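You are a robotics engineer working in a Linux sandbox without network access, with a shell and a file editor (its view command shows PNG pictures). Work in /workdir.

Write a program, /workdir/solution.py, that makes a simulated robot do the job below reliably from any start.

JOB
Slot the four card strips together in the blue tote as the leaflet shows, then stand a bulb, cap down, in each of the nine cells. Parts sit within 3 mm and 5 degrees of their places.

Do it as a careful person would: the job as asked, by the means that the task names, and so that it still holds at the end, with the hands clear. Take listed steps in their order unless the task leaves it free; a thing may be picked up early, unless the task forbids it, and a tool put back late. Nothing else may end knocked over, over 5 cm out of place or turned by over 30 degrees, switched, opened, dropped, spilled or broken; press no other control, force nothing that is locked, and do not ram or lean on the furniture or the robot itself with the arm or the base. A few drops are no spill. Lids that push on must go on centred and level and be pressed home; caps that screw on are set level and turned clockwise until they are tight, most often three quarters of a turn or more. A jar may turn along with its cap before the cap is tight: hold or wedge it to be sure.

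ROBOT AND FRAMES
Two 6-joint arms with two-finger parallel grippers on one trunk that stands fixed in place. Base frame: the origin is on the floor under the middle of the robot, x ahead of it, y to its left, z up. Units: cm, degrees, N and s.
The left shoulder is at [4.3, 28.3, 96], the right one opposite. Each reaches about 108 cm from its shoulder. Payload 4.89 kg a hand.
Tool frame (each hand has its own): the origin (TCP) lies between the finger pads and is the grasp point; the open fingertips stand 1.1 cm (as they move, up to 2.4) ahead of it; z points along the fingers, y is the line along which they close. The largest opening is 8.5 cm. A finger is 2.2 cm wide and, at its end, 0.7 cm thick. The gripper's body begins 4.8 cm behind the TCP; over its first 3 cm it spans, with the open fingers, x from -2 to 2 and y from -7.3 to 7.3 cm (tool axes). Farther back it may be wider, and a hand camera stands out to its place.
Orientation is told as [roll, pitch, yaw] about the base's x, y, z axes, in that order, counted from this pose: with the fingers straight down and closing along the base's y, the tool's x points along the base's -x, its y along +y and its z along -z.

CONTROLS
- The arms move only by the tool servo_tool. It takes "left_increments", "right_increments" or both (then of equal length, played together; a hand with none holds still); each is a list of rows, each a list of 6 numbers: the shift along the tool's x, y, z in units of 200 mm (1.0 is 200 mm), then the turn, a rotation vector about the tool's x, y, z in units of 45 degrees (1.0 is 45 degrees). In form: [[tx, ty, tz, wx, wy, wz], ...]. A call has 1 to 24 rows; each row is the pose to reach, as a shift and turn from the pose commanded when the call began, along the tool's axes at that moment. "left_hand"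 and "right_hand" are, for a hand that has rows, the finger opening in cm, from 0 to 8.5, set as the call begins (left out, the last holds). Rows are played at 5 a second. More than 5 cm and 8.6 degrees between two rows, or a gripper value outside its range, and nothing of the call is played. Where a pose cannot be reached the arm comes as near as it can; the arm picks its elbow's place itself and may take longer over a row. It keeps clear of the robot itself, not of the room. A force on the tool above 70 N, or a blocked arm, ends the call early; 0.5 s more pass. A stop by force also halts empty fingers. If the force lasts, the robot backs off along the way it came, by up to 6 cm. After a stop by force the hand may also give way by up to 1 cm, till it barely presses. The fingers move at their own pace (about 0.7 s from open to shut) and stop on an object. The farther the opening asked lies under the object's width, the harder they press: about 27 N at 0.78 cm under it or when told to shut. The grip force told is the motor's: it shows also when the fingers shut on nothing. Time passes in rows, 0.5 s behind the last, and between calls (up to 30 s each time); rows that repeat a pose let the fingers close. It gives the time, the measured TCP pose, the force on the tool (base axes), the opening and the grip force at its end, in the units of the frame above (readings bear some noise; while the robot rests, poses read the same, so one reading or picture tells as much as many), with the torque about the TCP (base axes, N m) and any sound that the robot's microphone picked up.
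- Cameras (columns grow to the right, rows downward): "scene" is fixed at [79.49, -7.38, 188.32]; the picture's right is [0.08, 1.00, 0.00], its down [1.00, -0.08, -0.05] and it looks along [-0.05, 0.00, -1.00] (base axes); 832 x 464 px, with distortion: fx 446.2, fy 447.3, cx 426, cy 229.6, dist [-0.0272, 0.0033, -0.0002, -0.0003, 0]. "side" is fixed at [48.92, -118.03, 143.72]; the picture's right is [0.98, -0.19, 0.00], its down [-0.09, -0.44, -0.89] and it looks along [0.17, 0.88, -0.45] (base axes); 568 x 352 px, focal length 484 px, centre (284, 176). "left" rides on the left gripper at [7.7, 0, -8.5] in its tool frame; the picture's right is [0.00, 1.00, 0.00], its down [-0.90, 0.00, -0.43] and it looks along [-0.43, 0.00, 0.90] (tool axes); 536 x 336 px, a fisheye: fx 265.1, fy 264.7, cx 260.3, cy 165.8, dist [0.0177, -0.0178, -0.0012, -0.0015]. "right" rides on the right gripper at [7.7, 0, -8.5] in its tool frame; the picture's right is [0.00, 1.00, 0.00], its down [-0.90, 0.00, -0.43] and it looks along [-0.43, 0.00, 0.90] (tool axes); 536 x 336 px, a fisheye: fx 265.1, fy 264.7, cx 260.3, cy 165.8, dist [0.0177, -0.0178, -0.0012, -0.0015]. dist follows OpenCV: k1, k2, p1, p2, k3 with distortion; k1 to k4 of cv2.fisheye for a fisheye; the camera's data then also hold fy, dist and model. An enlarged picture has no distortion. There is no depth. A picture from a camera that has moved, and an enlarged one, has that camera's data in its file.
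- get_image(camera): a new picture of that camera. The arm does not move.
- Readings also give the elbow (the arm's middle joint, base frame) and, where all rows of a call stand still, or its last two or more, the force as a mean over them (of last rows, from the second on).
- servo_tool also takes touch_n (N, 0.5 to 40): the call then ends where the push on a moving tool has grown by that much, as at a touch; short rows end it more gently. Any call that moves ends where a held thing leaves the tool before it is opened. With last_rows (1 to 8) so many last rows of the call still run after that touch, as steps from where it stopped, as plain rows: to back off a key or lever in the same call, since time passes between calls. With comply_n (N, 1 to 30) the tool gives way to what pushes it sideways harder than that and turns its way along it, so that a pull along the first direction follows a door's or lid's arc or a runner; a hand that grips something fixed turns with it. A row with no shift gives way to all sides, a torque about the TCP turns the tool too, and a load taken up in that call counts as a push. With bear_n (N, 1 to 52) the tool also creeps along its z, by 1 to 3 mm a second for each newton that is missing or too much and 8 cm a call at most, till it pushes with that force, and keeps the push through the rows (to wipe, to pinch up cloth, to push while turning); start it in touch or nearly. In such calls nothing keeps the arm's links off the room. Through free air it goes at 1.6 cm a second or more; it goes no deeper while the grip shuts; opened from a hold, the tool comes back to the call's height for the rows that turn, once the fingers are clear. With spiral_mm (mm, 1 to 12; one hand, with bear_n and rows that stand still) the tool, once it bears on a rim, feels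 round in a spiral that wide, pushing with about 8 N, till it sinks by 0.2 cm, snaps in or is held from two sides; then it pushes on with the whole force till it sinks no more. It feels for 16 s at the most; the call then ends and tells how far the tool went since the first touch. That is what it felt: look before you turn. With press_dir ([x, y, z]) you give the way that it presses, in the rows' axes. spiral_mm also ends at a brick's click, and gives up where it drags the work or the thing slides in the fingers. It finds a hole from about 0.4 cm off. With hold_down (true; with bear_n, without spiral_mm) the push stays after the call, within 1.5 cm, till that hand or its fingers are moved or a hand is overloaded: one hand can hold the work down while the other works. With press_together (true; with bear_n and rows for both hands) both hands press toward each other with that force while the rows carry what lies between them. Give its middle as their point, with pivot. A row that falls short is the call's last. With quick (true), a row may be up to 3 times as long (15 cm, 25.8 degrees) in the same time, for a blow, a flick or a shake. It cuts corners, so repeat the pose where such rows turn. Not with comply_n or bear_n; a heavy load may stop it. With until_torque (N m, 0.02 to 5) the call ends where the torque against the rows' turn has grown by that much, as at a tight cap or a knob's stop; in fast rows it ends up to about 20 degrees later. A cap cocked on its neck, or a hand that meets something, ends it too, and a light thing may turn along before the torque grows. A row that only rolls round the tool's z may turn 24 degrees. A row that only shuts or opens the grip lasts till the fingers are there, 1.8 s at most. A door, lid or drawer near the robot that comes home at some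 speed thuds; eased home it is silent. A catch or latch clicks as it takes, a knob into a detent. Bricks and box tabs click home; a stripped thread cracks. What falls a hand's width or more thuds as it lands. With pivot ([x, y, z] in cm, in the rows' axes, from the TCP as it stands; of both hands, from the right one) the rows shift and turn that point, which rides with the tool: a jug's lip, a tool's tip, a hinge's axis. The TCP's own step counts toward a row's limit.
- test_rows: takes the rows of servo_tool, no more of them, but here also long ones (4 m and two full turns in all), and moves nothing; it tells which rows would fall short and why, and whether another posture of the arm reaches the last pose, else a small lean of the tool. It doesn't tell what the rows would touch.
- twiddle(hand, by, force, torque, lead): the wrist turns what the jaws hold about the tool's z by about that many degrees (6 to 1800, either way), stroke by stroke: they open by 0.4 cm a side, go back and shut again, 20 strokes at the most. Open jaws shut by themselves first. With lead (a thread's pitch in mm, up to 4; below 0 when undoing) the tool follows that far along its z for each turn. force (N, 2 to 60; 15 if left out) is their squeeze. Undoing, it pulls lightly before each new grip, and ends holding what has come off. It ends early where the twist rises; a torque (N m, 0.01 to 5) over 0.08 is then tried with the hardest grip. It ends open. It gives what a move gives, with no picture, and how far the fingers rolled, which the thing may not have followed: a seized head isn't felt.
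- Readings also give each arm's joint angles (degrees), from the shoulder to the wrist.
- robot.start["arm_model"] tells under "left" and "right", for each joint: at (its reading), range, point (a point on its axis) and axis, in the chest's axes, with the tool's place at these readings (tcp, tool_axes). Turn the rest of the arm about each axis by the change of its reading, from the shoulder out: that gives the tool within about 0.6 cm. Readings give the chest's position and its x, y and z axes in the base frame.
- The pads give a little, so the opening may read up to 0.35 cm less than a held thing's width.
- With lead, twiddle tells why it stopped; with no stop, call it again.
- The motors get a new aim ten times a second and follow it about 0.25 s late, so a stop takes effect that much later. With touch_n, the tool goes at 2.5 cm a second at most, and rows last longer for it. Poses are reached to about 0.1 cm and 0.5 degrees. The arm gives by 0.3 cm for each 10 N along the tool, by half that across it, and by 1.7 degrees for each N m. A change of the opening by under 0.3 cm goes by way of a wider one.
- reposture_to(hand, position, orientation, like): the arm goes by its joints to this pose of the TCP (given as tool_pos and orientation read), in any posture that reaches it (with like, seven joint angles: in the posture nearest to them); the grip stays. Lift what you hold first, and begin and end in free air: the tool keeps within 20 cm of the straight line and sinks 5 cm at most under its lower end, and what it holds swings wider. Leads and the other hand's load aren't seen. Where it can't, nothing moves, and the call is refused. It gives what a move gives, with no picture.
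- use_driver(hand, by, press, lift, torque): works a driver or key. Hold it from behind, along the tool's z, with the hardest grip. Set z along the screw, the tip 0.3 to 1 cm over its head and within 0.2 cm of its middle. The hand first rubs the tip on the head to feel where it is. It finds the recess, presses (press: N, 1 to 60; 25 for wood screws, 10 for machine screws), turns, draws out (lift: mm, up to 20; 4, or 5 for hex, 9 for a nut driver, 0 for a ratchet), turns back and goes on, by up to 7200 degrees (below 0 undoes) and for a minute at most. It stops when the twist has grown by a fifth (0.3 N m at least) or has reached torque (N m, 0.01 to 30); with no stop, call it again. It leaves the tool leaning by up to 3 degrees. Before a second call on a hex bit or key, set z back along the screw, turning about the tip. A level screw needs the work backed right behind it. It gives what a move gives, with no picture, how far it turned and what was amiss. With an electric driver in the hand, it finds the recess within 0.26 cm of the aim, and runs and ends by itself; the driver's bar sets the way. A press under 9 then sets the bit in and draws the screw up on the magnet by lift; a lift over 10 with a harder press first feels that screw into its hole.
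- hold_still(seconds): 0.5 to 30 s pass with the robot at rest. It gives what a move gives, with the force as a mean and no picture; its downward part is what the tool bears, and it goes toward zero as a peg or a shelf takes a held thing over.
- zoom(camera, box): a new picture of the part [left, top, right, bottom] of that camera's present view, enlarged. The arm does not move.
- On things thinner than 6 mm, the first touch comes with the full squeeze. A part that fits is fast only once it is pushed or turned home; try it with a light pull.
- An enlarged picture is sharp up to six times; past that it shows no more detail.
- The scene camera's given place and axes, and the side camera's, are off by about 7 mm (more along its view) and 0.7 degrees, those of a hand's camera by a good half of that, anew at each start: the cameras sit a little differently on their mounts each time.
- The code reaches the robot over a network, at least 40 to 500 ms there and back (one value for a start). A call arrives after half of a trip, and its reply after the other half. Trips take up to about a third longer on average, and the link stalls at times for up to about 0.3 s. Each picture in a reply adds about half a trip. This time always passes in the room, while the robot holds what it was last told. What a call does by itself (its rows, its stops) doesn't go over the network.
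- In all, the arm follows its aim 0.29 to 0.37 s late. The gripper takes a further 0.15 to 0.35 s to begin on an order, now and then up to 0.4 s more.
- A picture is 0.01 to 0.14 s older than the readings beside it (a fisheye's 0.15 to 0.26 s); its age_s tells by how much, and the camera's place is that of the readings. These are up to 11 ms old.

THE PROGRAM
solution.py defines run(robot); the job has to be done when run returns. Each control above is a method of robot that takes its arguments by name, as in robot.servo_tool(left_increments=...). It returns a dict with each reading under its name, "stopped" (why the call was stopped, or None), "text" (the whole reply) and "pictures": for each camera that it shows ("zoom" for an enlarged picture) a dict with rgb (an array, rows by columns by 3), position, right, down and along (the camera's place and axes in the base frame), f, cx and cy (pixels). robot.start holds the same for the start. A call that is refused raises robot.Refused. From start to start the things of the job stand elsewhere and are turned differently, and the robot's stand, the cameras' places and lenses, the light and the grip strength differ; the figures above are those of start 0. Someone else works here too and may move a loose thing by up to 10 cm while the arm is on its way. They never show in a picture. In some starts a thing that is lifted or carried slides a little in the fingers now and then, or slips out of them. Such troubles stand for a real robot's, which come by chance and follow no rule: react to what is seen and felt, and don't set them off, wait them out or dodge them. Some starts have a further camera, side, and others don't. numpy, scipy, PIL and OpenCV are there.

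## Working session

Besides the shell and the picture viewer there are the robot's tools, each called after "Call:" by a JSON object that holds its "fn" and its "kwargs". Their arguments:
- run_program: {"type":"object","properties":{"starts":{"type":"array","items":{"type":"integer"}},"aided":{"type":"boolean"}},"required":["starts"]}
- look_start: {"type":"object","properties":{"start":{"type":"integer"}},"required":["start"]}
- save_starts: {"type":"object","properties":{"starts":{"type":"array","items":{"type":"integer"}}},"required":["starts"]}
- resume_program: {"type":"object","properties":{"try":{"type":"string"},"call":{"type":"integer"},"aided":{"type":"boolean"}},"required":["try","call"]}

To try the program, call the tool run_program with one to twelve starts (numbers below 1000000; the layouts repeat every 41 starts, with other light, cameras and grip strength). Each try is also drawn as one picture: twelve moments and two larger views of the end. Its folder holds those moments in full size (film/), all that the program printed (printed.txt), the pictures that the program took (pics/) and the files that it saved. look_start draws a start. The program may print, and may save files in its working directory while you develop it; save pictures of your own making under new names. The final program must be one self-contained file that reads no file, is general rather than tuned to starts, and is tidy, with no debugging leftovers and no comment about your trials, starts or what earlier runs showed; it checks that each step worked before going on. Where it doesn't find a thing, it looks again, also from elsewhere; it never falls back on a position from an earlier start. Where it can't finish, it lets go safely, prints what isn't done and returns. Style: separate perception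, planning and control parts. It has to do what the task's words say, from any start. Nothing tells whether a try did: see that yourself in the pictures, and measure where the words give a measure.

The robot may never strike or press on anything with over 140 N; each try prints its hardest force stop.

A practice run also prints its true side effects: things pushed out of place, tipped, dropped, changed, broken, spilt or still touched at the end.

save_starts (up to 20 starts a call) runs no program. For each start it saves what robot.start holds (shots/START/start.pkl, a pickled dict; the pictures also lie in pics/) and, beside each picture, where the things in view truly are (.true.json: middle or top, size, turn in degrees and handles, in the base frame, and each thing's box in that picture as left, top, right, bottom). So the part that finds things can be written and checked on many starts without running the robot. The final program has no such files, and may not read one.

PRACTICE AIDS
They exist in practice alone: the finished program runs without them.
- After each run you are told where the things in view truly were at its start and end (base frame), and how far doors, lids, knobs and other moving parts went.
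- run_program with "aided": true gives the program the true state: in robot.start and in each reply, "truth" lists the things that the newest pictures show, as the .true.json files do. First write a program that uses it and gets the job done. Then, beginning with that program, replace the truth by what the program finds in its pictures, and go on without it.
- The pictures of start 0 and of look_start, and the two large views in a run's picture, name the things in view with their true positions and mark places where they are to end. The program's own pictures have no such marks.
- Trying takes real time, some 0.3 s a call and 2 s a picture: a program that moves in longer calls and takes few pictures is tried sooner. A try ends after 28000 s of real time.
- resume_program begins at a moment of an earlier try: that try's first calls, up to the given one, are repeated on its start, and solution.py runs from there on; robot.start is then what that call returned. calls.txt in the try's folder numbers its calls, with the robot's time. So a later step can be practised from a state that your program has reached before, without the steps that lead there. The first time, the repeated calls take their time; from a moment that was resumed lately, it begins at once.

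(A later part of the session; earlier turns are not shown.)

```bash
cd /workdir; cat src/f_plans.py
```

```text
# ======================================================================================
# Planning: the world, and how to take things and put them
# ======================================================================================

class World:
    """What is known of the things on the table."""

    def __init__(self):
        self.tote = self.carrier = self.holder = self.leaflet = None
        self.strips, self.bulbs = [], []
        self.grooves, self.cells = set(), set()
        self.table = self.spots = np.zeros((0, 3))
        self.clutter = Solids()
        self.surveyed = False

    def bystanders(self):
        """The solids of the things that only stand by."""
        return self.leaflet.solids() + self.clutter if self.leaflet else self.clutter

    def all_strips(self):
        return self.strips + [Strip(key[0], self.tote.groove(key)) for key in sorted(self.grooves)]

    def all_bulbs(self):
        return self.bulbs + [Bulb(self.tote.seat(cell)) for cell in sorted(self.cells)]

    def contents(self, without=None, bulbs=True):
        """The solids of the strips and bulbs, loose or home."""
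        things = self.all_strips() + (self.all_bulbs() if bulbs else [])
        return sum((thing.solids() for thing in things if thing is not without), Solids())

    def things(self, without=None, bulbs=True):
        stands = filter(None, (self.tote, self.carrier, self.holder))
        return sum((thing.solids() for thing in stands), self.contents(without, bulbs) + self.bystanders())

    def solids(self, without=None, bulbs=True):
        """The table and all that is on it."""
        return self.things(without, bulbs) + Solids([box([42, -150, 60], [200, 150, TABLE])])

    def less(self, strip):
        """The world as it will be once a strip is taken away."""
        other = copy.copy(self)
        other.strips = [one for one in self.strips if one is not strip]
        return other

    def lookalikes(self, colour, bulbs=True):
        """The solids of the known things that may look like a strip of this colour."""
        things = [strip for strip in self.all_strips() if strip.colour == colour] + [self.holder, self.leaflet]
        return sum((thing.solids() for thing in things + (self.all_bulbs() if bulbs else []) if thing), Solids())

    def from_edge(self, points):
        """How far within the table's edges points lie, up to 9 cm."""
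        return 9 - spatial.cKDTree(self.spots[:, :2]).query(points[..., :2])[0]

    def missing_strips(self):
        """How many strips of each colour are neither home nor found."""
        return (collections.Counter(key[0] for key in Tote.GROOVES if key not in self.grooves)
                - collections.Counter(strip.colour for strip in self.strips))

    def move_tote(self, found):
        """Take over a new pose of the tote, whose two ends look alike."""
        if self.tote and found.pose[:3, 0] @ self.tote.pose[:3, 0] < 0:
            found.pose = found.pose @ turn(Z, 180)
        self.tote = found

    def remove(self, thing):
        (self.strips if isinstance(thing, Strip) else self.bulbs).remove(thing)

    def add_bulb(self, bulb):
        """Note a bulb as filling a cell, or as loose."""
        for cell in Tote.CELLS:
            if gap(bulb.pose, self.tote.seat(cell)) < 0.45 and bulb.lean() < 4.5:
                self.cells.add(cell)
                return
        self.bulbs.append(bulb)

    def sort_bulbs(self, bulbs):
        self.bulbs, self.cells = [], set()
        for bulb in bulbs:
            self.add_bulb(bulb)

    def left_to_do(self):
        counts = ((len(Tote.GROOVES) - len(self.grooves), 'strips to slot in'),
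                  (len(Tote.CELLS) - len(self.cells), 'cells to fill'))
        return ' and '.join(f'{count} {what}' for count, what in counts if count)

    def obstacles(self, without=None):
        """Until all things are found, a layer as high as any of them covers the table."""
        layer = [] if self.surveyed else [box([42, -150, TABLE], [200, 150, TABLE + 9.5])]
        return self.solids(without) + Solids(layer)

    def open_grooves(self):
        """The grooves whose turn it is: the white strips go in before the brown ones."""
        left = [key for key in Tote.GROOVES if key not in self.grooves]
        return [key for key in left if key[0] == left[0][0]]

    def vacant(self, tray, clearance, without):
        """The cells of a tray that no loose bulb is in or over."""
        loose = sum((bulb.solids() for bulb in self.bulbs if bulb is not without), Solids())
        return [cell for cell in tray.CELLS
                if loose.distance(place(tray.seat(cell)) + np.outer([-4, 0, 4], Z)).min() > clearance]

    def open_cells(self, without):
        """The empty cells, the farthest first, so that a leaning hand passes over empty ones."""
        return sorted((cell for cell in self.vacant(self.tote, 2.5, without) if cell not in self.cells),
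                      key=lambda cell: -np.linalg.norm(place(self.tote.seat(cell)) - shoulder('right')))

    def free_sockets(self, hand, without):
        """The carrier's empty sockets, the nearest first."""
        return sorted(self.vacant(self.carrier, 3.5, without) if self.carrier else [],
                      key=lambda cell: np.linalg.norm(place(self.carrier.seat(cell)) - shoulder(hand)))

    def free_spots(self, hand, near, without=None):
        """Clear places on the table within easy reach, the nearest first."""
        reach = np.linalg.norm((self.spots - shoulder(hand))[:, :2], axis=1)
        clear = np.min([self.things(without).distance(self.spots + Z * z) for z in (1, 6)], axis=0)
        cost = np.linalg.norm(self.spots - near, axis=1) / 10 - 1.5 * clear + np.abs(reach - 70) / 8
        good = np.flatnonzero((clear > 7) & (reach > 50) & (reach < 86))
        return self.spots[good][best_apart(shift(self.spots[good]), -cost[good], 5, 9.0)]


Pinch = collections.namedtuple('Pinch', 'opening span slack')  # slack: how much sooner the tips may meet a support
Take = collections.namedtuple('Take', 'hand thing grasp pinch')
Put = collections.namedtuple('Put', 'tray key poses')
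Nudge = collections.namedtuple('Nudge', 'hand tool way bears')

FACES, EDGES = Pinch(3.0, Strip.THICK, 0.0), Pinch(7.4, Strip.HEIGHT, 0.9)
GLOBE, TIGHT_GLOBE = Pinch(6.5, 2 * Bulb.RADIUS, 0.0), Pinch(5.7, 2 * Bulb.RADIUS, 0.0)
STEM = Pinch(3.5, 2.85, 0.0)
STRIP_RELEASE, BULB_RELEASE = 1.8, 5.25
BACK_OFF = 8.0


def held(thing, tool):
    """A thing in the frame of the tool that holds it, where the pads have centred and squared it."""
    pose = inverse(tool) @ thing.pose
    if isinstance(thing, Bulb):
        x = unit(np.cross(Y, pose[:3, 2]))
        return thing.at(frame(np.c_[x, np.cross(pose[:3, 2], x), pose[:3, 2]], place(pose)))
    across = pose[:3, np.argmax(np.abs(pose[1, :3]))]
    across = across * np.sign(across[1])
    pose = shift(Z) @ turn(unit(np.cross(across, Y)), angle(across, Y)) @ shift(-Z) @ pose
    return thing.at(frame(pose[:3, :3], place(pose) * [1, 0, 1]))


def freeing_lift(thing, solids):
    """How far a thing has to be lifted to be clear of what it stood in."""
    lifts, balls = np.arange(3.0, 8.5), thing.balls()
    gaps = (solids.distance(apply(shift(np.outer(lifts, Z)) @ thing.pose, balls[:, :3])) - balls[:, 3]).min(1)
    return lifts[np.argmax(gaps > 0.4)]


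def take_room(hand, tools, pinch, solids, lift):
    """The least room for open fingers that come up to each pose along their axis, shut, and then lift."""
    steps = np.stack([backed(tools, distance) for distance in (pinch.slack, 1.5, 3.5, BACK_OFF)])
    gaps = room(hand, steps, hand_balls(pinch.opening), solids)
    gaps[-1] -= 1.0
    shutting = np.vstack([finger_balls(opening) for opening in (pinch.span, (pinch.span + pinch.opening) / 2)])
    gaps[0] = np.minimum(gaps[0], room(hand, steps[0], shutting, solids) + 0.2)
    return np.where(reachable(hand, tools) & reachable(hand, lifted(tools, lift), 0.2), gaps.min(0), -9.0)


def put_room(hand, tools, opening, solids, rise):
    """The least room for fingers that come straight down to each pose, open, and draw back."""
    steps = np.stack([lifted(tools, up) for up in (0, 1.2, 3, rise)] + [backed(tools, back) for back in (1.2, 4)])
    return room(hand, steps, hand_balls(opening), solids).min(0)


def plan_set_down(hand, load, start, world):
    """Poses of the tool in which its load just meets a clear place of the table, the best first."""
    balls, turns = rider_balls(0, load)[-len(load.balls()):], tool_turns((0, 20, 40))
    drop = (apply(turns, balls[:, :3])[..., 2] - balls[:, 3]).min(1)
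    spots = world.free_spots(hand, place(start))
    poses = (shift(spots[:, None] - np.outer(drop, Z)) @ turns).reshape(-1, 4, 4)
    gaps = room(hand, lifted(poses, 1.5), rider_balls(WIDE_OPEN, load), world.solids())
    poses = poses[reachable(hand, poses) & (gaps > 1)]
    return poses[np.argsort(place(poses)[:, 2] + angle(poses[:, :3, 2], -Z) / 20 + 0.3 * effort(hand, start, poses))]


# ---- strips

def face_grasps(leans, offsets, depth=3.35, roll=0):
    """Tool poses in a strip's frame that pinch its faces, with the fingertips so deep below its top edge."""
    return np.array([shift([offset, 0, (Strip.HEIGHT - depth) / 2]) @ turn(X, roll) @ turn(Y, lean) @ turn(Z, yaw)
                     for offset, lean, yaw in itertools.product(offsets, leans, (0, 180))]
                    ) @ backed(DOWN, fingertip(0) - depth / 2)


def edge_grasps(lean, offsets):
    """Tool poses in a strip's frame that reach just past one of its faces and span its width."""
    return np.array([shift(offset * X) @ turn(X, side) @ turn(Y, lean) @ turn(Z, yaw)
                     for offset, side, yaw in itertools.product(offsets, (90, -90), (0, 180))]
                    ) @ backed(DOWN, fingertip(EDGES.opening) - 0.6)


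def slides_freely(strip, way, solids):
    """Whether a strip can be shifted this way without running into anything."""
    shares = np.linspace(0, 1, int(np.linalg.norm(way) / 0.2) + 2)
    gaps = solids.distance(apply(shift(np.outer(shares, way)) @ strip.pose, strip.grid(0.4, inset=0.7)), 0.5)
    return np.sum(np.any(gaps[1:] < -0.05, axis=0) & (gaps[0] > 0.25)) < 3


def insertion(strip, groove, end):
    """The poses by which a strip enters its grooves, from hovering to home.

    It has hardly any play along its length. So one corner goes in first, well short of its wall,
    and is then laid against the wall, which leaves all the play to the other corner."""
    corner = np.array([end * strip.half[0], 0, -strip.half[2]])
    rim = Tote.HEIGHT - Tote.FLOOR
    steps = [(-0.25, rim + 4.0, 5), (-0.25, rim - 1.2, 5), (0.13, rim - 1.2, 5), (0.22, rim - 1.2, 0),
             (0.04, rim - 1.5, 0), (0.04, 0, 0)]
    return np.array([groove @ shift(corner + [end * out, 0, up]) @ turn(Y, end * pitch) @ shift(-corner)
                     for out, up, pitch in steps])


def plan_strip_put(hand, load, start, world):
    """The best way into an open groove for a held strip, and its cost; or None."""
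    puts = [Put(world.tote, key, insertion(load, world.tote.groove(key) @ turn(Z, flip), end))
            for key in world.open_grooves() if key[0] == load.colour for flip in (0, 180) for end in (-1, 1)]
    if not puts:
        return None
    tools = np.array([put.poses for put in puts]) @ inverse(load.pose)
    steps = np.concatenate([tools, backed(tools[:, -1:], 4)], axis=1)
    gaps = room(hand, steps, hand_balls(STRIP_RELEASE), world.solids())
    reach = np.array([np.linalg.norm(place(put.poses[-1]) - shoulder(hand)) for put in puts])
    costs = (0.1 * effort(hand, start, tools[:, 0]) - 0.1 * reach + angle(-tools[:, -1, :3, 2], Z) / 25
             + np.maximum(2 - joints(hand, tools)[1].min(1), 0))
    costs[gaps.min(1) < 0.25] = np.inf
    return (puts[np.argmin(costs)], costs.min()) if np.isfinite(costs.min()) else None


def plan_strip_take(strips, starts, world):
    """The best way to take one of the strips such that the same hand can put it in; or None."""
    free, options = [strip for strip in strips if slides_freely(strip, 7 * Z, world.solids(strip))], []
    for leans, offsets in (((0, 10, -10), (0,)), ((20, -20, 30, -30, 40, -40), (0,)),
                           ((0, 15, -15, 30, -30), (-1.5, 1.5, -7, 7))):
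        grasps = np.concatenate([face_grasps(leans, offsets, depth) for depth in (4.0, 3.35)])
        for strip, hand in itertools.product(free, HANDS):
            tools = strip.pose @ grasps
            gaps = take_room(hand, tools, FACES, world.solids(strip), 6.0)
            for k in np.flatnonzero(gaps > 0.25):
                put = plan_strip_put(hand, strip.at(inverse(grasps[k])), tools[k], world.less(strip))
                if put:
                    cost = put[1] + 0.1 * effort(hand, starts[hand], tools[k]) + 0.02 * gap(strip.pose, world.tote.pose)
                    cost += np.maximum(2 - joints(hand, tools[k])[1], 0) - 0.03 * SIDE[hand] * place(strip.pose)[1]
                    options.append((cost + place(grasps[k])[2], Take(hand, strip, grasps[k], FACES)))
        if options:
            return min(options, key=lambda option: option[0])[1]
    return None


def plan_hand_over(giver, load, span, starts, world):
    """The pose in which a hand holds a strip out, and a grasp by which the other can put it in; or None."""
    taker, solids = opposite(giver), world.solids()
    grasps = face_grasps((0, 15, -15, 30, -30), (0, 1.5, -1.5, 7, -7))
    fingers, own = hand_balls(FACES.opening), Solids(balls=hand_balls(min(span + 2, WIDE_OPEN)))
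    apart = (own.distance(apply(load.pose @ grasps, fingers[:, :3])) - fingers[:, 3]).min(1)
    puts = [plan_strip_put(taker, load.at(inverse(grasp)), starts[taker], world) if clear > 1.2 else None
            for grasp, clear in zip(grasps, apart)]
    usable = [k for k, put in enumerate(puts) if put]
    if not usable:
        return None
    grasps, grasp_costs = grasps[usable], np.array([puts[k][1] for k in usable]) - 0.5 * np.minimum(apart[usable], 4)
    spots = table_grid(8.0, TABLE + 19, (56, -16), (89, 25))
    offers = (shift(spots)[:, None] @ tool_turns((15, 30, 45, 60, 75), 24)).reshape(-1, 4, 4)
    offers = offers[reachable(giver, offers, 2) & reachable(giver, backed(offers, BACK_OFF))]
    tools = (offers @ load.pose)[:, None] @ grasps
    beneath = place(offers @ load.pose) * [1, 1, 0] + (TABLE + 5) * Z
    offer_costs = ((angle(offers[:, :3, 2], -Z) / 40) ** 2 + 0.1 * effort(giver, starts[giver], offers)
                   - 0.15 * world.things().distance(beneath, 13.0) - 0.6 * np.minimum(world.from_edge(beneath), 7.5))
    costs = offer_costs[:, None] + grasp_costs + (angle(tools[..., :3, 2], -Z) / 40) ** 2
    costs[~reachable(taker, tools, 2)] = np.inf
    for k, j in zip(*np.unravel_index(np.argsort(costs, axis=None)[:3000:5], costs.shape)):
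        riders = rider_balls(span, load)
        if np.isfinite(costs[k, j]) and room(giver, offers[k], riders, solids) > 3:
            others = Solids(balls=body_balls(giver, np.stack([offers[k], backed(offers[k], 6)]), hand_balls(span)))
            if take_room(taker, tools[k, j], FACES, solids + others, 0.0) > 1.2:
                return offers[k], grasps[j]
    return None


def rescues(strip, world, least_room):
    """All the ways to get hold of a strip that lies or leans anyhow, the firmest and roomiest first."""
    if not slides_freely(strip, 7 * Z, world.solids(strip)):
        return []
    leans, offsets = (0, 20, -20, 40, -40), (0, 1.5, -1.5, 7, -7, 9.5, -9.5)
    kinds = [(FACES, turn(X, over) @ face_grasps(leans, offsets, depth, roll), over / 120 + abs(roll) / 25 + 3 / depth)
             for over in (0, 180) for depth in (3.35, 2.0, 1.1) for roll in (0, 25, -25)]
    kinds += [(EDGES, edge_grasps(lean, (6.5, -6.5, 8.5, -8.5, 10, -10, 0)), 2.5 + abs(lean) / 12)
              for lean in (0, 15, -15, 30, -30)]
    options = []
    for (pinch, grasps, cost), hand in itertools.product(kinds, HANDS):
        grasps = grasps[(strip.pose @ grasps)[:, 2, 2] < -0.2]
        tools = strip.pose @ grasps
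        gaps = take_room(hand, tools, pinch, world.solids(strip), 6.0)
        costs = cost - np.minimum(gaps, 1.0) + (angle(tools[:, :3, 2], -Z) / 50) ** 2 + np.abs(place(grasps)[:, 0]) / 12
        options += [(costs[k], Take(hand, strip, grasps[k], pinch)) for k in np.flatnonzero(gaps > least_room)]
    return [take for _, take in sorted(options, key=lambda option: option[0])]


def plan_strip_rescue(strip, starts, world):
    """The best way to take a stray strip such that it can be put in, at once or by the other hand; or None."""
    rest = world.less(strip)
    for take in rescues(strip, world, 0.25)[:12]:
        tool = strip.pose @ take.grasp
        load, then = held(strip, tool), {**starts, take.hand: tool}
        if plan_strip_put(take.hand, load, tool, rest) or plan_hand_over(take.hand, load, take.pinch.span, then, rest):
            return take
    return None


def nudge_points(strip, way):
    """Where fingertips come down to shift a strip this way, and whether they bear on what is there:
    behind its rear edge, or else on its face if it lies flat."""
    points = apply(strip.pose, strip.grid(0.4))
    offsets = points - place(strip.pose)
    aside = np.abs(offsets @ np.cross(Z, way))
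    behind = points[np.argmin(offsets @ way + 0.3 * aside + 99 * (aside > 1))] - 1.7 * way
    spots = [(behind - depth * Z, False) for depth in (1.2, 0.6) if behind[2] - depth > TABLE + 0.4]
    spots += [(behind * [1, 1, 0] + TABLE * Z, True)] if behind[2] < TABLE + 1.2 else []
    return spots + ([(place(strip.pose), True)] if abs(strip.pose[2, 1]) > 0.96 else [])


def plan_stroke(strip, way, distance, world):
    """How the shut fingertips shift a strip this far in a direction; or None."""
    solids, turns = world.solids(strip), tool_turns((0, 15, 30)) @ backed(np.eye(4), fingertip(0))
    options = []
    for (spot, bears), hand in itertools.product(nudge_points(strip, way), HANDS):
        on_face = np.array_equal(spot, place(strip.pose))
        stroke = (distance + (0 if on_face else 0.8)) * way
        tools = lifted(shift(spot) @ turns, 0.7 * bears)
        coming = np.stack([lifted(tools, rise) for rise in (0, 2, 4, BACK_OFF)])
        going = shift(np.outer(np.linspace(0, 1, 10), stroke))[:, None] @ tools
        gaps = np.minimum(room(hand, coming, hand_balls(0), solids if on_face else world.solids()).min(0),
                          room(hand, going, hand_balls(0), solids).min(0))
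        costs = (4 * on_face + angle(tools[:, :3, 2], -Z) / 12 - 2 * np.minimum(gaps, 1)
                 - 2 * np.abs(tools[:, :3, 0] @ way))
        options += [(costs[k], Nudge(hand, tools[k], stroke, bears)) for k in np.flatnonzero(gaps > 0.25)]
    return min(options, key=lambda option: option[0])[1] if options else None


def plan_nudge(strip, world, earlier):
    """How to shift a strip to where it can be taken, or else to where it has more room; or None.

    What was tried earlier at this place is left out."""
    rest = world.less(strip)
    tried = [way for middle, way in earlier if np.linalg.norm(middle - place(strip.pose)) < 1.0]
    ways = [way for way in apply(turn(Z, heading(strip.pose)), circle(8))
            if all(angle(way, other) > 20 for other in tried)]

    def moved(way, distance):
        return strip.at(shift(distance * way) @ strip.pose)

    def clearance(one):
        return rest.things().distance(apply(one.pose, one.grid(2.0)), 6.0).mean()

    moves = [(way, distance) for distance in (3.0, 5.0, 7.5, 11.0, 15.0) for way in ways
             if world.from_edge(place(strip.pose) + distance * way) > 5
             and slides_freely(strip, distance * way, rest.solids())]
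    moves.sort(key=lambda move: move[1] + 3 * abs(np.sin(np.radians(2 * angle(move[0], strip.pose[:3, 0])))))
    freeing = (move for move in moves if rescues(moved(*move), rest, 0.3))
    roomier = sorted((move for move in moves if clearance(moved(*move)) > clearance(strip) + 0.2),
                     key=lambda move: -clearance(moved(*move)))
    return next(filter(None, (plan_stroke(strip, *move, world) for move in itertools.chain(freeing, roomier))), None)


# ---- bulbs

# For each kind of place that a bulb may be put in: how far the fingers may lean from its axis.
BULB_LEANS = {'cell': (0, 10, 20, 30, 38),
              'stand': (0, 15, 30, 40, 48, 54, 59, 64, 70),
              'lay': (80, 65, 95, 50, 110, 125)}


def bulb_holds(kind, least_room):
    """The pinches by which a bulb may be taken: how far below the globe's middle, and how far the TCP stays behind."""
    if least_room > 0:
        return [(GLOBE, 0.0, 1.25), (TIGHT_GLOBE, 0.0, 1.25)] + [(STEM, 4.4, 1.7)] * (kind == 'lay')
    return [(TIGHT_GLOBE, 0.0, 1.25), (TIGHT_GLOBE, 0.0, 1.7)] + [(STEM, 3.9, 2.0)] * (kind == 'lay')


def bulb_targets(kind, hand, near, world, without):
    """For each place of this kind: its tray, its cell, and the poses that a bulb may have there."""
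    if kind == 'cell':
        yaws = np.add.outer([0, 90, 180, 270], [33, 38, 43, 47, 52, 57]).ravel()
        return [(world.tote, cell, world.tote.seat(cell) @ turn(Z, yaws)) for cell in world.open_cells(without)]
    spots, yaws = world.free_spots(hand, near, without), turn(Z, np.arange(0, 360, 15))
    if kind == 'stand':
        return ([(world.carrier, cell, world.carrier.seat(cell) @ yaws) for cell in world.free_sockets(hand, without)]
                + [(None, None, shift(spot + Z * Bulb.FOOT) @ yaws) for spot in spots])
    targets = []
    for spot in spots:
        outward = np.degrees(np.arctan2(*(spot - shoulder(hand))[1::-1])) - 12 * SIDE[hand]
        lying = turn(Z, outward + np.array([-20, 0, 20]))[:, None] @ turn(Y, -78) @ turn(Z, np.array([0, 180]))
        targets.append((None, None, shift(spot + Z * Bulb.RADIUS) @ lying.reshape(-1, 4, 4)))
    return targets


def plan_bulb_put(kind, hand, load, start, world, without=None, first=False):
    """The best way to put a held bulb in a cell, or to stand or lay it elsewhere; or None."""
    solids, in_cell = world.solids(without), kind == 'cell'
    for tray, cell, poses in bulb_targets(kind, hand, place(start), world, without)[:1 if first else None]:
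        tools, rise = poses @ inverse(load.pose), 9.0 if in_cell else 5.5
        gaps = put_room(hand, tools, BULB_RELEASE if in_cell else GLOBE.opening, solids, rise)
        costs = 0.1 * effort(hand, start, tools) - 6 * np.minimum(gaps, 0.3 if in_cell else 1.5)
        costs += np.maximum(1.5 - joints(hand, lifted(tools, rise))[1], 0)
        costs[gaps < (0.0 if in_cell else 0.8)] = np.inf
        if np.isfinite(costs.min()):
            best = poses[np.argmin(costs)]
            return Put(tray, cell, np.stack([lifted(best, rise), best]))
    return None


def plan_bulb_take(bulb, kind, starts, world, least_room, first=False):
    """The best way to take a bulb such that the same hand can put it in a place of this kind; or None."""
    solids, yaws = world.solids(bulb), turn(Z, np.arange(0, 360, 10))
    hands = sorted(HANDS, key=lambda hand: np.linalg.norm(place(bulb.pose) - shoulder(hand)) + 12 * SIDE[hand])
    for size, hand in itertools.product(BULB_LEANS[kind], hands):
        options = []
        for lean, (pinch, below, behind) in itertools.product({size, -size}, bulb_holds(kind, least_room)):
            grasps = shift(-below * Z) @ yaws @ backed(turn(Y, lean) @ DOWN, behind)
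            tools = bulb.pose @ grasps
            gaps = take_room(hand, tools, pinch, solids, 3.0)
            costs = 0.1 * effort(hand, starts[hand], tools) + 2 * np.abs(tools[:, 2, 1])
            costs -= np.minimum(gaps, 1.5) + pinch.opening
            costs[gaps < least_room] = np.inf
            if np.isfinite(costs.min()):
                options.append((costs.min(), Take(hand, bulb, grasps[np.argmin(costs)], pinch)))
        for _, take in sorted(options, key=lambda option: option[0]):
            tool = bulb.pose @ take.grasp
            if plan_bulb_put(kind, hand, held(bulb, tool), tool, world, bulb, first):
                return take
    return None


def plan_next_bulb(starts, world):
    """How to take the next bulb, straight to a cell where that can be done.

    Those that lean in the tote come first, then lying ones and far ones."""
    bulbs = sorted(world.bulbs, key=lambda bulb: -bulb.lean() - np.linalg.norm(place(bulb.pose) - shoulder('right')))
    ways = (('cell', True), ('cell', False), ('stand', False), ('lay', False))
    for inside in (True, False):
        group = [bulb for bulb in bulbs if world.tote.covers(place(bulb.pose)) == inside]
        for least_room, (kind, first), bulb in itertools.product((0.6, 0.2, -0.1), ways, group):
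            take = plan_bulb_take(bulb, kind, starts, world, least_room, first)
            if take:
                return take
    return None
```

```bash
cd /workdir; cat src/g_control.py src/i_handling.py src/j_job.py
```

```text
# ======================================================================================
# Control: the arms and the cameras
# ======================================================================================

class Setback(Exception):
    """A step went otherwise than planned."""


class Arm:
    """One arm: its latest readings, and what it holds.

    Moves count from `aim`: the measured pose, or the one last told while the tool presses on something."""
    ROW_UNITS = np.array([20.0, 20.0, 20.0, 45.0, 45.0, 45.0])

    def __init__(self, robot, hand):
        self.robot, self.hand, self.partner = robot, hand, None
        self.load, self.pinch = None, None
        self.heard_fall = False
        self.read(robot.start)
        self.aim = self.pose
        self.opening = min(self.width, WIDE_OPEN)

    def read(self, reply):
        rotation = Rotation.from_euler('xyz', reply[self.hand + '_orientation'], degrees=True).as_matrix()
        self.pose = frame(rotation, reply[self.hand + '_tool_pos']) @ DOWN
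        self.width = reply[self.hand + '_gripper_width']
        self.force = np.array(reply[self.hand + '_contact_force'])
        self.heard_fall |= 'thud' in reply.get('text', '')

    def carried(self):
        """The load in the base frame."""
        return self.load.at(self.pose @ self.load.pose)

    def holds(self):
        """Whether the fingers are as far apart as the thing that they pinch is wide."""
        return -min(0.55 * self.pinch.span, 0.55) < self.width - self.pinch.span < min(0.5 * self.pinch.span, 0.35)

    def riders(self, with_load=True):
        return rider_balls(np.clip(max(self.opening, self.width), 0, WIDE_OPEN), self.load if with_load else None)

    def solids(self, with_load=True):
        return Solids(balls=body_balls(self.hand, self.pose, self.riders(with_load)))

    def play(self, poses, **options):
        """One call of the servo. Returns why it stopped early, or None."""
        rows = untwist(inverse(self.aim) @ poses) / self.ROW_UNITS
        try:
            reply = self.robot.servo_tool(**{self.hand + '_increments': rows.tolist()}, **options)
        except self.robot.Refused as refusal:
            raise Setback(f'a move was refused: {refusal}') from refusal
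        self.read(reply)
        self.partner.read(reply)
        off_course = gap(self.pose, poses[-1]) > 1.5 + 0.01 * gap(self.aim, poses[-1])
        pressing = np.linalg.norm(self.force) > 3 and not (reply['stopped'] or off_course or 'bear_n' in options)
        self.aim = poses[-1] if pressing else self.pose
        for arm in (self, self.partner):
            if arm.load and (not arm.holds() or 'left the tool' in (reply['stopped'] or '')):
                arm.load = None
                raise Setback(f'the {arm.hand} hand lost what it held')
        return reply['stopped'] or ('it fell short' if off_course else None)

    def follow(self, path, step=4.0, rest=0, touch=None):
        """Follow a dense path in rows of the given length. Returns whether it ended at a touch."""
        steps = untwist(inverse(np.concatenate([[self.aim], path[:-1]])) @ path)
        done = np.cumsum(np.maximum(np.linalg.norm(steps[:, :3], axis=1) / step,
                                    np.linalg.norm(steps[:, 3:], axis=1) / min(7.8, 5 * step)) + 1e-6)
        count = int(np.ceil(done[-1]))
        marks = np.arange(1, count + 1) * done[-1] / count
        index = np.searchsorted(done, marks - 1e-9)
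        behind = (done[index] - marks) / np.diff(done, prepend=0)[index]
        rows = path[index] @ twist(untwist(inverse(twist(steps[index]))) * behind[:, None])
        chunks = np.array_split(rows, -(-count // 20))
        chunks[-1] = np.concatenate([chunks[-1], np.repeat(rows[-1:], rest, axis=0)])
        for chunk in chunks:
            stopped = self.play(chunk, **({'touch_n': touch} if touch else {}))
            if stopped and touch and 'force' in stopped:
                return True
            if stopped:
                raise Setback(f'the {self.hand} arm stopped: {stopped}')
        return False

    def move(self, *goals, step=2.0, rest=0, touch=None):
        """Go through the poses in straight lines."""
        path = np.concatenate([straight(a, b) for a, b in zip((self.aim,) + goals, goals)])
        return self.follow(path, step, rest, touch)

    def draw_back(self, distance, step=2.0):
        self.move(drawn_back(self.hand, self.aim, distance), step=step, rest=2)

    def grip(self, opening):
        if abs(opening - self.opening) > 0.1:
            self.opening = opening
            self.play(self.aim[None], **{self.hand + '_hand': float(opening)})

    def seize(self, thing, pinch):
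        """Shut the fingers on a thing, and take it as the load if they hold."""
        self.pinch = pinch
        self.grip(max(pinch.span - 1.0, 0.0))
        if not self.holds():
            self.grip(pinch.opening)
            raise Setback('the fingers did not get hold')
        self.load = held(thing, self.pose)

    def release(self, opening):
        self.load = None
        self.grip(opening)


class Rig:
    """Both arms and all cameras, moving among the things of a world."""

    def __init__(self, robot, world):
        self.robot, self.world = robot, world
        self.arms = {hand: Arm(robot, hand) for hand in HANDS}
        self.mounts = {camera: np.zeros(6) for camera in HANDS + ('scene',)}
        self.chance = np.random.default_rng(0)
        for hand, arm in self.arms.items():
            arm.partner = self.arms[opposite(hand)]

    def aims(self):
        return {hand: arm.aim for hand, arm in self.arms.items()}

    def heard_fall(self):
        return any(arm.heard_fall for arm in self.arms.values())

    def loads(self):
        return sum((arm.carried().solids() for arm in self.arms.values() if arm.load), Solids())

    def view(self, picture, camera):
        view = View(picture, self.mounts[camera])
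        view.blockers = sum((arm.solids(with_load=False) for arm in self.arms.values()), Solids())
        return view

    def look(self, camera):
        return self.view(self.robot.get_image(camera=camera)['pictures'][camera], camera)

    def obstacles(self, arm):
        other = arm.partner.solids()
        other.balls[:, 3] += 1.0
        return self.world.obstacles() + other

    def park(self, arm):
        """Take an empty hand off the table, if there is a clear way."""
        if arm.load is None and gap(arm.aim, parked(arm.hand)) > 2:
            route = plan_route(arm.hand, arm.aim, parked(arm.hand), arm.riders(), self.obstacles(arm))
            if route is not None:
                arm.follow(route, 4.8)

    def make_way(self, arm, poses):
        """Park the other arm if this one would come near it."""
        if room(arm.hand, poses, arm.riders(), arm.partner.solids()).min() < 3.0:
            self.park(arm.partner)

    def travel(self, arm, goal):
        """Go to a pose by the lowest clear way."""
        lowest = plan_arch(arm.hand, arm.aim, goal, arm.riders(), self.world.obstacles())
        self.make_way(arm, goal[None] if lowest is None else lowest)
        route = plan_route(arm.hand, arm.aim, goal, arm.riders(), self.obstacles(arm))
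        if route is None:
            raise Setback(f'no clear way for the {arm.hand} arm')
        arm.follow(route, 3.0 if arm.load else 4.5, rest=3)

    def look_from(self, arm, poses, merits, keep_out=Solids()):
        """Take a picture from the pose with the most merit that the arm gets to readily."""
        if room(arm.hand, arm.aim, hand_balls(WIDE_OPEN), self.obstacles(arm)) > 1.0:
            arm.grip(WIDE_OPEN)
        merits = merits - 0.1 * effort(arm.hand, arm.aim, poses)
        merits[room(arm.hand, poses, arm.riders(), self.obstacles(arm) + keep_out) < 2.5] = -np.inf
        for k in np.argsort(-merits)[:min(np.isfinite(merits).sum(), 12)]:
            if is_near(poses[k], arm.aim, 0.5, 1):
                return self.look(arm.hand)
            route = plan_arch(arm.hand, arm.aim, poses[k], arm.riders(), self.obstacles(arm))
            if route is not None:
                arm.follow(route, 4.5, rest=3)
                return self.look(arm.hand)
        return None

    def look_around(self, arm, target, distance, count, steep=50):
        """Pictures of a place from several sides, with the camera turned differently in each."""
        self.park(arm.partner)
        poses = viewpoints(target, [distance])
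        eyes = poses @ CAMERA
        sights = unit(place(eyes) - target)
        base = 0.3 * self.chance.random(len(poses)) - np.maximum(angle(sights, Z) - (90 - steep), 0) / 10
        views = []
        for _ in range(count):
            news = [np.minimum(angle(eyes[:, :3, 0], view.pose[:3, 0]) / 80, 1)
                    + np.minimum(angle(sights, place(view.pose) - target) / 45, 1) for view in views]
            view = self.look_from(arm, poses, base + np.min(news, axis=0) if views else base)
            views += [view] if view else []
        return views

    def look_along(self, line, worker, target, coming, anew=False):
        """A picture of a hand's work from the other hand, as nearly along a line as can be; or None.

        The other hand keeps out of the way of the poses that are coming. To look anew, it changes its place."""
        arm = worker.partner
        poses = np.concatenate([[arm.aim], viewpoints(target, [22, 28, 35])])
        eyes = poses @ CAMERA
        sights = target - place(eyes)
        aside = 90 - np.abs(90 - angle(sights, line))
        merits = (-np.maximum(aside, 35) / 15 - np.linalg.norm(sights, axis=1) / 12
                  - np.maximum(angle(sights, eyes[:, :3, 2]) - 22, 0) / 4
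                  - 4 * (worker.solids(with_load=False) + self.world.solids()).hide(place(eyes), target, 1.0))
        merits[0] += 0.6
        merits -= 3 * anew * (angle(sights, sights[0]) < 30)
        keep_out = Solids(balls=body_balls(worker.hand, coming, worker.riders()).reshape(-1, 4) + [0, 0, 0, 1.0])
        view = self.look_from(arm, poses, merits, keep_out)
        if view is None:
            self.park(arm)
            view = self.look_from(arm, poses, merits, keep_out)
        return view

    def watch(self, worker, target, coming, anew=False):
        """Pictures of a hand's work: its own, and one from the side of its pads."""
        side = self.look_along(worker.aim[:3, 1], worker, target, coming, anew)
        return [self.look(worker.hand), side or self.look('scene')]


# ======================================================================================
# Control: taking and putting
# ======================================================================================

class Handler:
    """Takes things and puts them, and checks each step."""

    def __init__(self, rig):
        self.rig, self.world = rig, rig.world

    def take(self, take):
        rig, world, arm, thing = self.rig, self.world, self.rig.arms[take.hand], take.thing
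        arm.grip(take.pinch.opening)
        rig.travel(arm, backed(thing.pose @ take.grasp, BACK_OFF))
        if rig.heard_fall() or not still_there(thing, [rig.look(arm.hand)], world.solids(thing)):
            world.remove(thing)
            raise Setback('the thing to be taken is no longer in its place')
        rig.make_way(arm, (thing.pose @ take.grasp)[None])
        world.remove(thing)
        self.close_in(arm, take)
        if isinstance(thing, Bulb):
            arm.load.sure = thing.lean() < 5
        arm.move(raised(arm.hand, arm.aim, place(arm.aim)[2] + freeing_lift(thing, world.solids())), step=1.0)

    @staticmethod
    def close_in(arm, take):
        """Come up to a thing along the fingers, and seize it."""
        tool = take.thing.pose @ take.grasp
        arm.move(backed(tool, 5))
        if arm.move(tool, step=0.5, rest=1, touch=4 if take.pinch.slack else 10):
            if gap(arm.pose, tool) > take.pinch.slack:
                raise Setback('the fingers met something on their way')
            arm.move(backed(arm.aim, 0.25), rest=1)
        arm.seize(take.thing, take.pinch)

    def nudge(self, nudge):
        """Shift a strip with the shut fingertips."""
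        arm = self.rig.arms[nudge.hand]
        arm.grip(0.0)
        self.rig.travel(arm, lifted(nudge.tool, BACK_OFF))
        self.rig.make_way(arm, np.stack([nudge.tool, shift(nudge.way) @ nudge.tool]))
        arm.move(lifted(nudge.tool, 3))
        touched = arm.move(lifted(nudge.tool, -1.5 * nudge.bears), step=0.3, touch=3)
        if touched != nudge.bears or gap(arm.pose, nudge.tool) > 1.5:
            raise Setback('the fingertips did not come down as planned')
        stroke = between(arm.aim, shift(nudge.way) @ arm.aim, 22)
        if nudge.bears:
            arm.play(stroke, bear_n=3, press_dir=(-arm.aim[2, :3]).tolist())
        else:
            arm.play(stroke, touch_n=5)
        arm.move(lifted(arm.aim, BACK_OFF))

    def see_load(self, arm, views):
        """See how the load sits in the fingers."""
        thing, support = refit_held(arm.carried(), arm.pose, views, self.world.solids())
        if support < 0.4:
            raise Setback('the held thing was not seen clearly')
        arm.load = thing.at(inverse(arm.pose) @ thing.pose) if isinstance(thing, Strip) else held(thing, arm.pose)

    def hand_over(self, giver):
        """Pass a strip to the other hand, which takes it by its top edge."""
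        rig, taker = self.rig, giver.partner
        for _ in range(3):
            plan = plan_hand_over(giver.hand, giver.load, giver.pinch.span, rig.aims(), self.world)
            if plan is None:
                self.set_down(giver)
                raise Setback('the strip can be neither put in nor passed on')
            offer, grasp = plan
            rig.travel(giver, offer)
            expected = giver.carried().pose @ grasp
            self.see_load(giver, rig.watch(giver, place(giver.carried().pose), offer[None]))
            if is_near(giver.carried().pose @ grasp, expected, 1.0, 8):
                taker.grip(FACES.opening)
                rig.travel(taker, backed(giver.carried().pose @ grasp, BACK_OFF))
                self.close_in(taker, Take(taker.hand, giver.carried(), grasp, FACES))
                giver.release(min(giver.pinch.span + 2, WIDE_OPEN))
                giver.draw_back(BACK_OFF)
                return
        raise Setback('the held thing does not stay still in the fingers')

    def set_down(self, arm):
        """Lower the load onto a clear place of the table, or else onto whatever is beneath it, and let go."""
        poses = plan_set_down(arm.hand, arm.load, arm.aim, self.world)
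        if len(poses):
            self.rig.travel(arm, lifted(poses[0], 5))
        balls = arm.load.balls()
        bottom = (apply(arm.carried().pose, balls[:, :3])[:, 2] - balls[:, 3]).min()
        arm.move(lifted(arm.aim, TABLE - 1 - bottom), step=0.5, touch=3)
        arm.release(arm.pinch.opening)
        arm.draw_back(BACK_OFF, step=1.0)

    def check_load(self, arm, put, anew):
        """See how the load sits in the fingers and where its tray stands. Returns the put, brought up to date."""
        tools = put.poses @ inverse(arm.load.pose)
        middle = apply(arm.pose @ arm.load.pose, arm.load.balls()[:, :3]).mean(0)
        coming = np.concatenate([tools, backed(tools[-1:], BACK_OFF)])
        views = self.rig.watch(arm, middle - Z, coming, anew)
        if isinstance(arm.load, Bulb) and (anew or not arm.load.sure):
            across = np.cross(arm.carried().pose[:3, 2], middle - place(views[-1].pose))
            views += filter(None, [self.rig.look_along(across, arm, middle - Z, coming)])
        self.see_load(arm, views)
        if put.tray is None:
            return put
        before = put.tray.pose
        if fit(put.tray, views, flat(0.3, 0.7), (0.8, 0.4, 0.2, 0.12), self.world.contents() + self.rig.loads()) < 0.45:
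            put.tray.pose = before
            raise Setback('a tray is no longer in its place')
        return put._replace(poses=put.tray.pose @ inverse(before) @ put.poses)

    def hover(self, arm, plan, anew):
        """Bring the load over its place until a check finds it there. Returns the put."""
        for attempt in range(4):
            put = plan()
            if put is None:
                raise Setback('there is no way to put the held thing')
            self.rig.travel(arm, put.poses[0] @ inverse(arm.load.pose))
            put = self.check_load(arm, put, anew and not attempt)
            if is_near(arm.carried().pose, put.poses[0], 0.6, 4):
                return put
        raise Setback('the held thing does not stay still in the fingers')

    def put_strip(self, arm):
        world = self.world

        def plan():
            found = plan_strip_put(arm.hand, arm.load, arm.aim, world)
            return found and found[0]

        for attempt in range(4):
            put = self.hover(arm, plan, attempt > 0)
            if self.insert_strip(arm, put.poses @ inverse(arm.load.pose)):
                break
        else:
            raise Setback('the strip does not go into its grooves')
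        strip = arm.load.at(put.poses[-1])
        arm.release(STRIP_RELEASE)
        arm.draw_back(BACK_OFF)
        if not is_home(strip, self.rig.watch(arm, place(strip.pose) + 2 * Z, arm.aim[None]), world.solids()):
            raise Setback('the strip is not home')
        world.grooves.add(put.key)

    @staticmethod
    def insert_strip(arm, tools):
        """Lead the strip into its grooves. Where it catches, lift it out again and return False."""
        arm.move(tools[0])
        if not arm.move(tools[1], step=0.4, touch=5):
            arm.move(*tools[2:4], step=0.2)
            arm.move(tools[4], lifted(tools[5], -0.3), step=0.4, touch=12)
            if place(arm.pose - tools[5])[2] < 0.4:
                return True
        arm.move(lifted(arm.aim, place(tools[0] - arm.aim)[2]), step=1.0)
        return False

    def put_bulb(self, arm):
        world = self.world

        def plan():
            puts = (plan_bulb_put(kind, arm.hand, arm.load, arm.aim, world) for kind in BULB_LEANS)
            return next(filter(None, puts), None)

        for attempt in range(4):
            put = self.hover(arm, plan, attempt > 0)
            if self.seat_bulb(arm, *put.poses @ inverse(arm.load.pose), attempt):
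                break
        else:
            raise Setback('the bulb does not go into its place')
        bulb = arm.load.at(put.poses[-1])
        arm.release(BULB_RELEASE if put.tray is world.tote else GLOBE.opening)
        arm.draw_back(2, step=0.6)
        arm.draw_back(BACK_OFF - 2)
        if not still_there(bulb, [self.rig.look(arm.hand)], world.solids()):
            raise Setback('the bulb did not stay where it was put')
        world.add_bulb(bulb)

    @staticmethod
    def seat_bulb(arm, top, home, attempt):
        """Lower the bulb until it bears on the floor. Where its cap meets a socket's rim, try just beside;
        if that fails too, lift it out again and return False."""
        arm.move(top)
        if not arm.move(lifted(home, 3.0), step=0.5, touch=5):
            for offset in np.vstack([np.zeros(3), 0.13 * apply(turn(Z, 45 * attempt), circle(4))]):
                aim = shift(offset) @ home
                if offset.any():
                    arm.move(lifted(aim, 2.9), step=0.5)
                touched = arm.move(lifted(aim, -0.6), step=0.25, touch=3)
                height = place(arm.pose - home)[2]
                if touched and height < 0.35:
                    return True
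                if not 1.6 < height < 2.8:
                    break
        arm.move(lifted(arm.aim, place(top - arm.aim)[2]), step=1.0)
        return False


# ======================================================================================
# The job
# ======================================================================================

class Job:
    MOST_STEPS, MOST_SETBACKS, MOST_NUDGES, MOST_PUT_TRIES = 100, 16, 10, 3

    def __init__(self, robot):
        self.world = World()
        self.rig = Rig(robot, self.world)
        self.scout, self.handler = Scout(self.rig), Handler(self.rig)
        self.inspected = self.searched_again = False
        self.nudges, self.put_tries = [], 0

    def step(self):
        """Do the next thing that the state of the world calls for."""
        world, rig = self.world, self.rig
        loaded = [arm for arm in rig.arms.values() if arm.load]
        self.inspected, self.put_tries = False, self.put_tries if loaded else 0
        if not world.surveyed or not world.left_to_do():
            self.scout.survey()
            self.inspected = True
        elif loaded:
            self.put(loaded[0])
        elif rig.heard_fall():
            world.surveyed = False
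        elif world.open_grooves():
            self.take_strip(world.open_grooves()[0][0])
        else:
            self.take_bulb()

    def put(self, arm):
        """Put a load where it belongs. One that keeps giving trouble is set down, to be taken afresh."""
        self.put_tries += 1
        if self.put_tries > self.MOST_PUT_TRIES:
            self.put_tries, self.world.surveyed = 0, False
            self.handler.set_down(arm)
        elif isinstance(arm.load, Bulb):
            self.handler.put_bulb(arm)
        elif plan_strip_put(arm.hand, arm.load, arm.aim, self.world):
            self.handler.put_strip(arm)
        else:
            self.handler.hand_over(arm)

    def take_strip(self, colour):
        """A stray strip comes first, as it may lie on the others or in their way."""
        world, aims = self.world, self.rig.aims()
        self.searched_again = bool(world.missing_strips()) and not self.searched_again
        if self.searched_again:
            raise Setback('a strip is missing')
        strips = [strip for strip in world.strips if strip.colour == colour]
        strays = [strip for strip in strips if strip.stray]
        take = plan_strip_take(strays or strips, aims, world)
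        for strip in strays or strips:
            take = take or plan_strip_rescue(strip, aims, world)
        if take:
            self.handler.take(take)
            return
        nudge = plan_nudge(strays[0], world, self.nudges) if strays and len(self.nudges) < self.MOST_NUDGES else None
        if nudge is None:
            raise Setback(f'no {colour} strip can be taken')
        self.nudges.append((place(strays[0].pose), nudge.way))
        self.handler.nudge(nudge)
        world.surveyed = False

    def take_bulb(self):
        take = plan_next_bulb(self.rig.aims(), self.world)
        if take is None:
            raise Setback('no bulb can be taken')
        if take.thing.sure:
            self.handler.take(take)
        else:
            self.scout.look_closer(take.thing)

    def withdraw(self):
        """Lift both hands clear of whatever they are at."""
        self.world.surveyed = False
        for arm in self.rig.arms.values():
            if place(arm.aim)[2] < TABLE + 14:
                if arm.load is None:
                    arm.draw_back(4, step=1.0)
                arm.move(raised(arm.hand, arm.aim, TABLE + (19 if arm.load else 15)), step=1.5)

    def work(self):
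        """Go on until a last look finds all in place. After any trouble, be it a step that failed or
        pictures that nothing can be made of, draw back and look at everything anew."""
        setbacks, troubled = 0, False
        for _ in range(self.MOST_STEPS):
            try:
                if troubled:
                    troubled = False
                    self.withdraw()
                self.step()
            except (Setback, ValueError, IndexError) as setback:
                print(f'Setback: {setback}.')
                setbacks, troubled = setbacks + 1, True
            if setbacks > self.MOST_SETBACKS or (self.inspected and not self.world.left_to_do()):
                return

    def finish(self):
        """Let go of whatever is still held, and take both hands off the table."""
        for arm in self.rig.arms.values():
            try:
                if arm.load:
                    self.handler.set_down(arm)
                self.rig.park(arm)
            except Setback as setback:
                print(f'Setback: {setback}.')


def run(robot):
    job = Job(robot)
    job.work()
    job.finish()
    left = job.world.left_to_do()
    print(f'Not done: {left}.' if left else 'Done: four strips and nine bulbs are in the tote.')
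```

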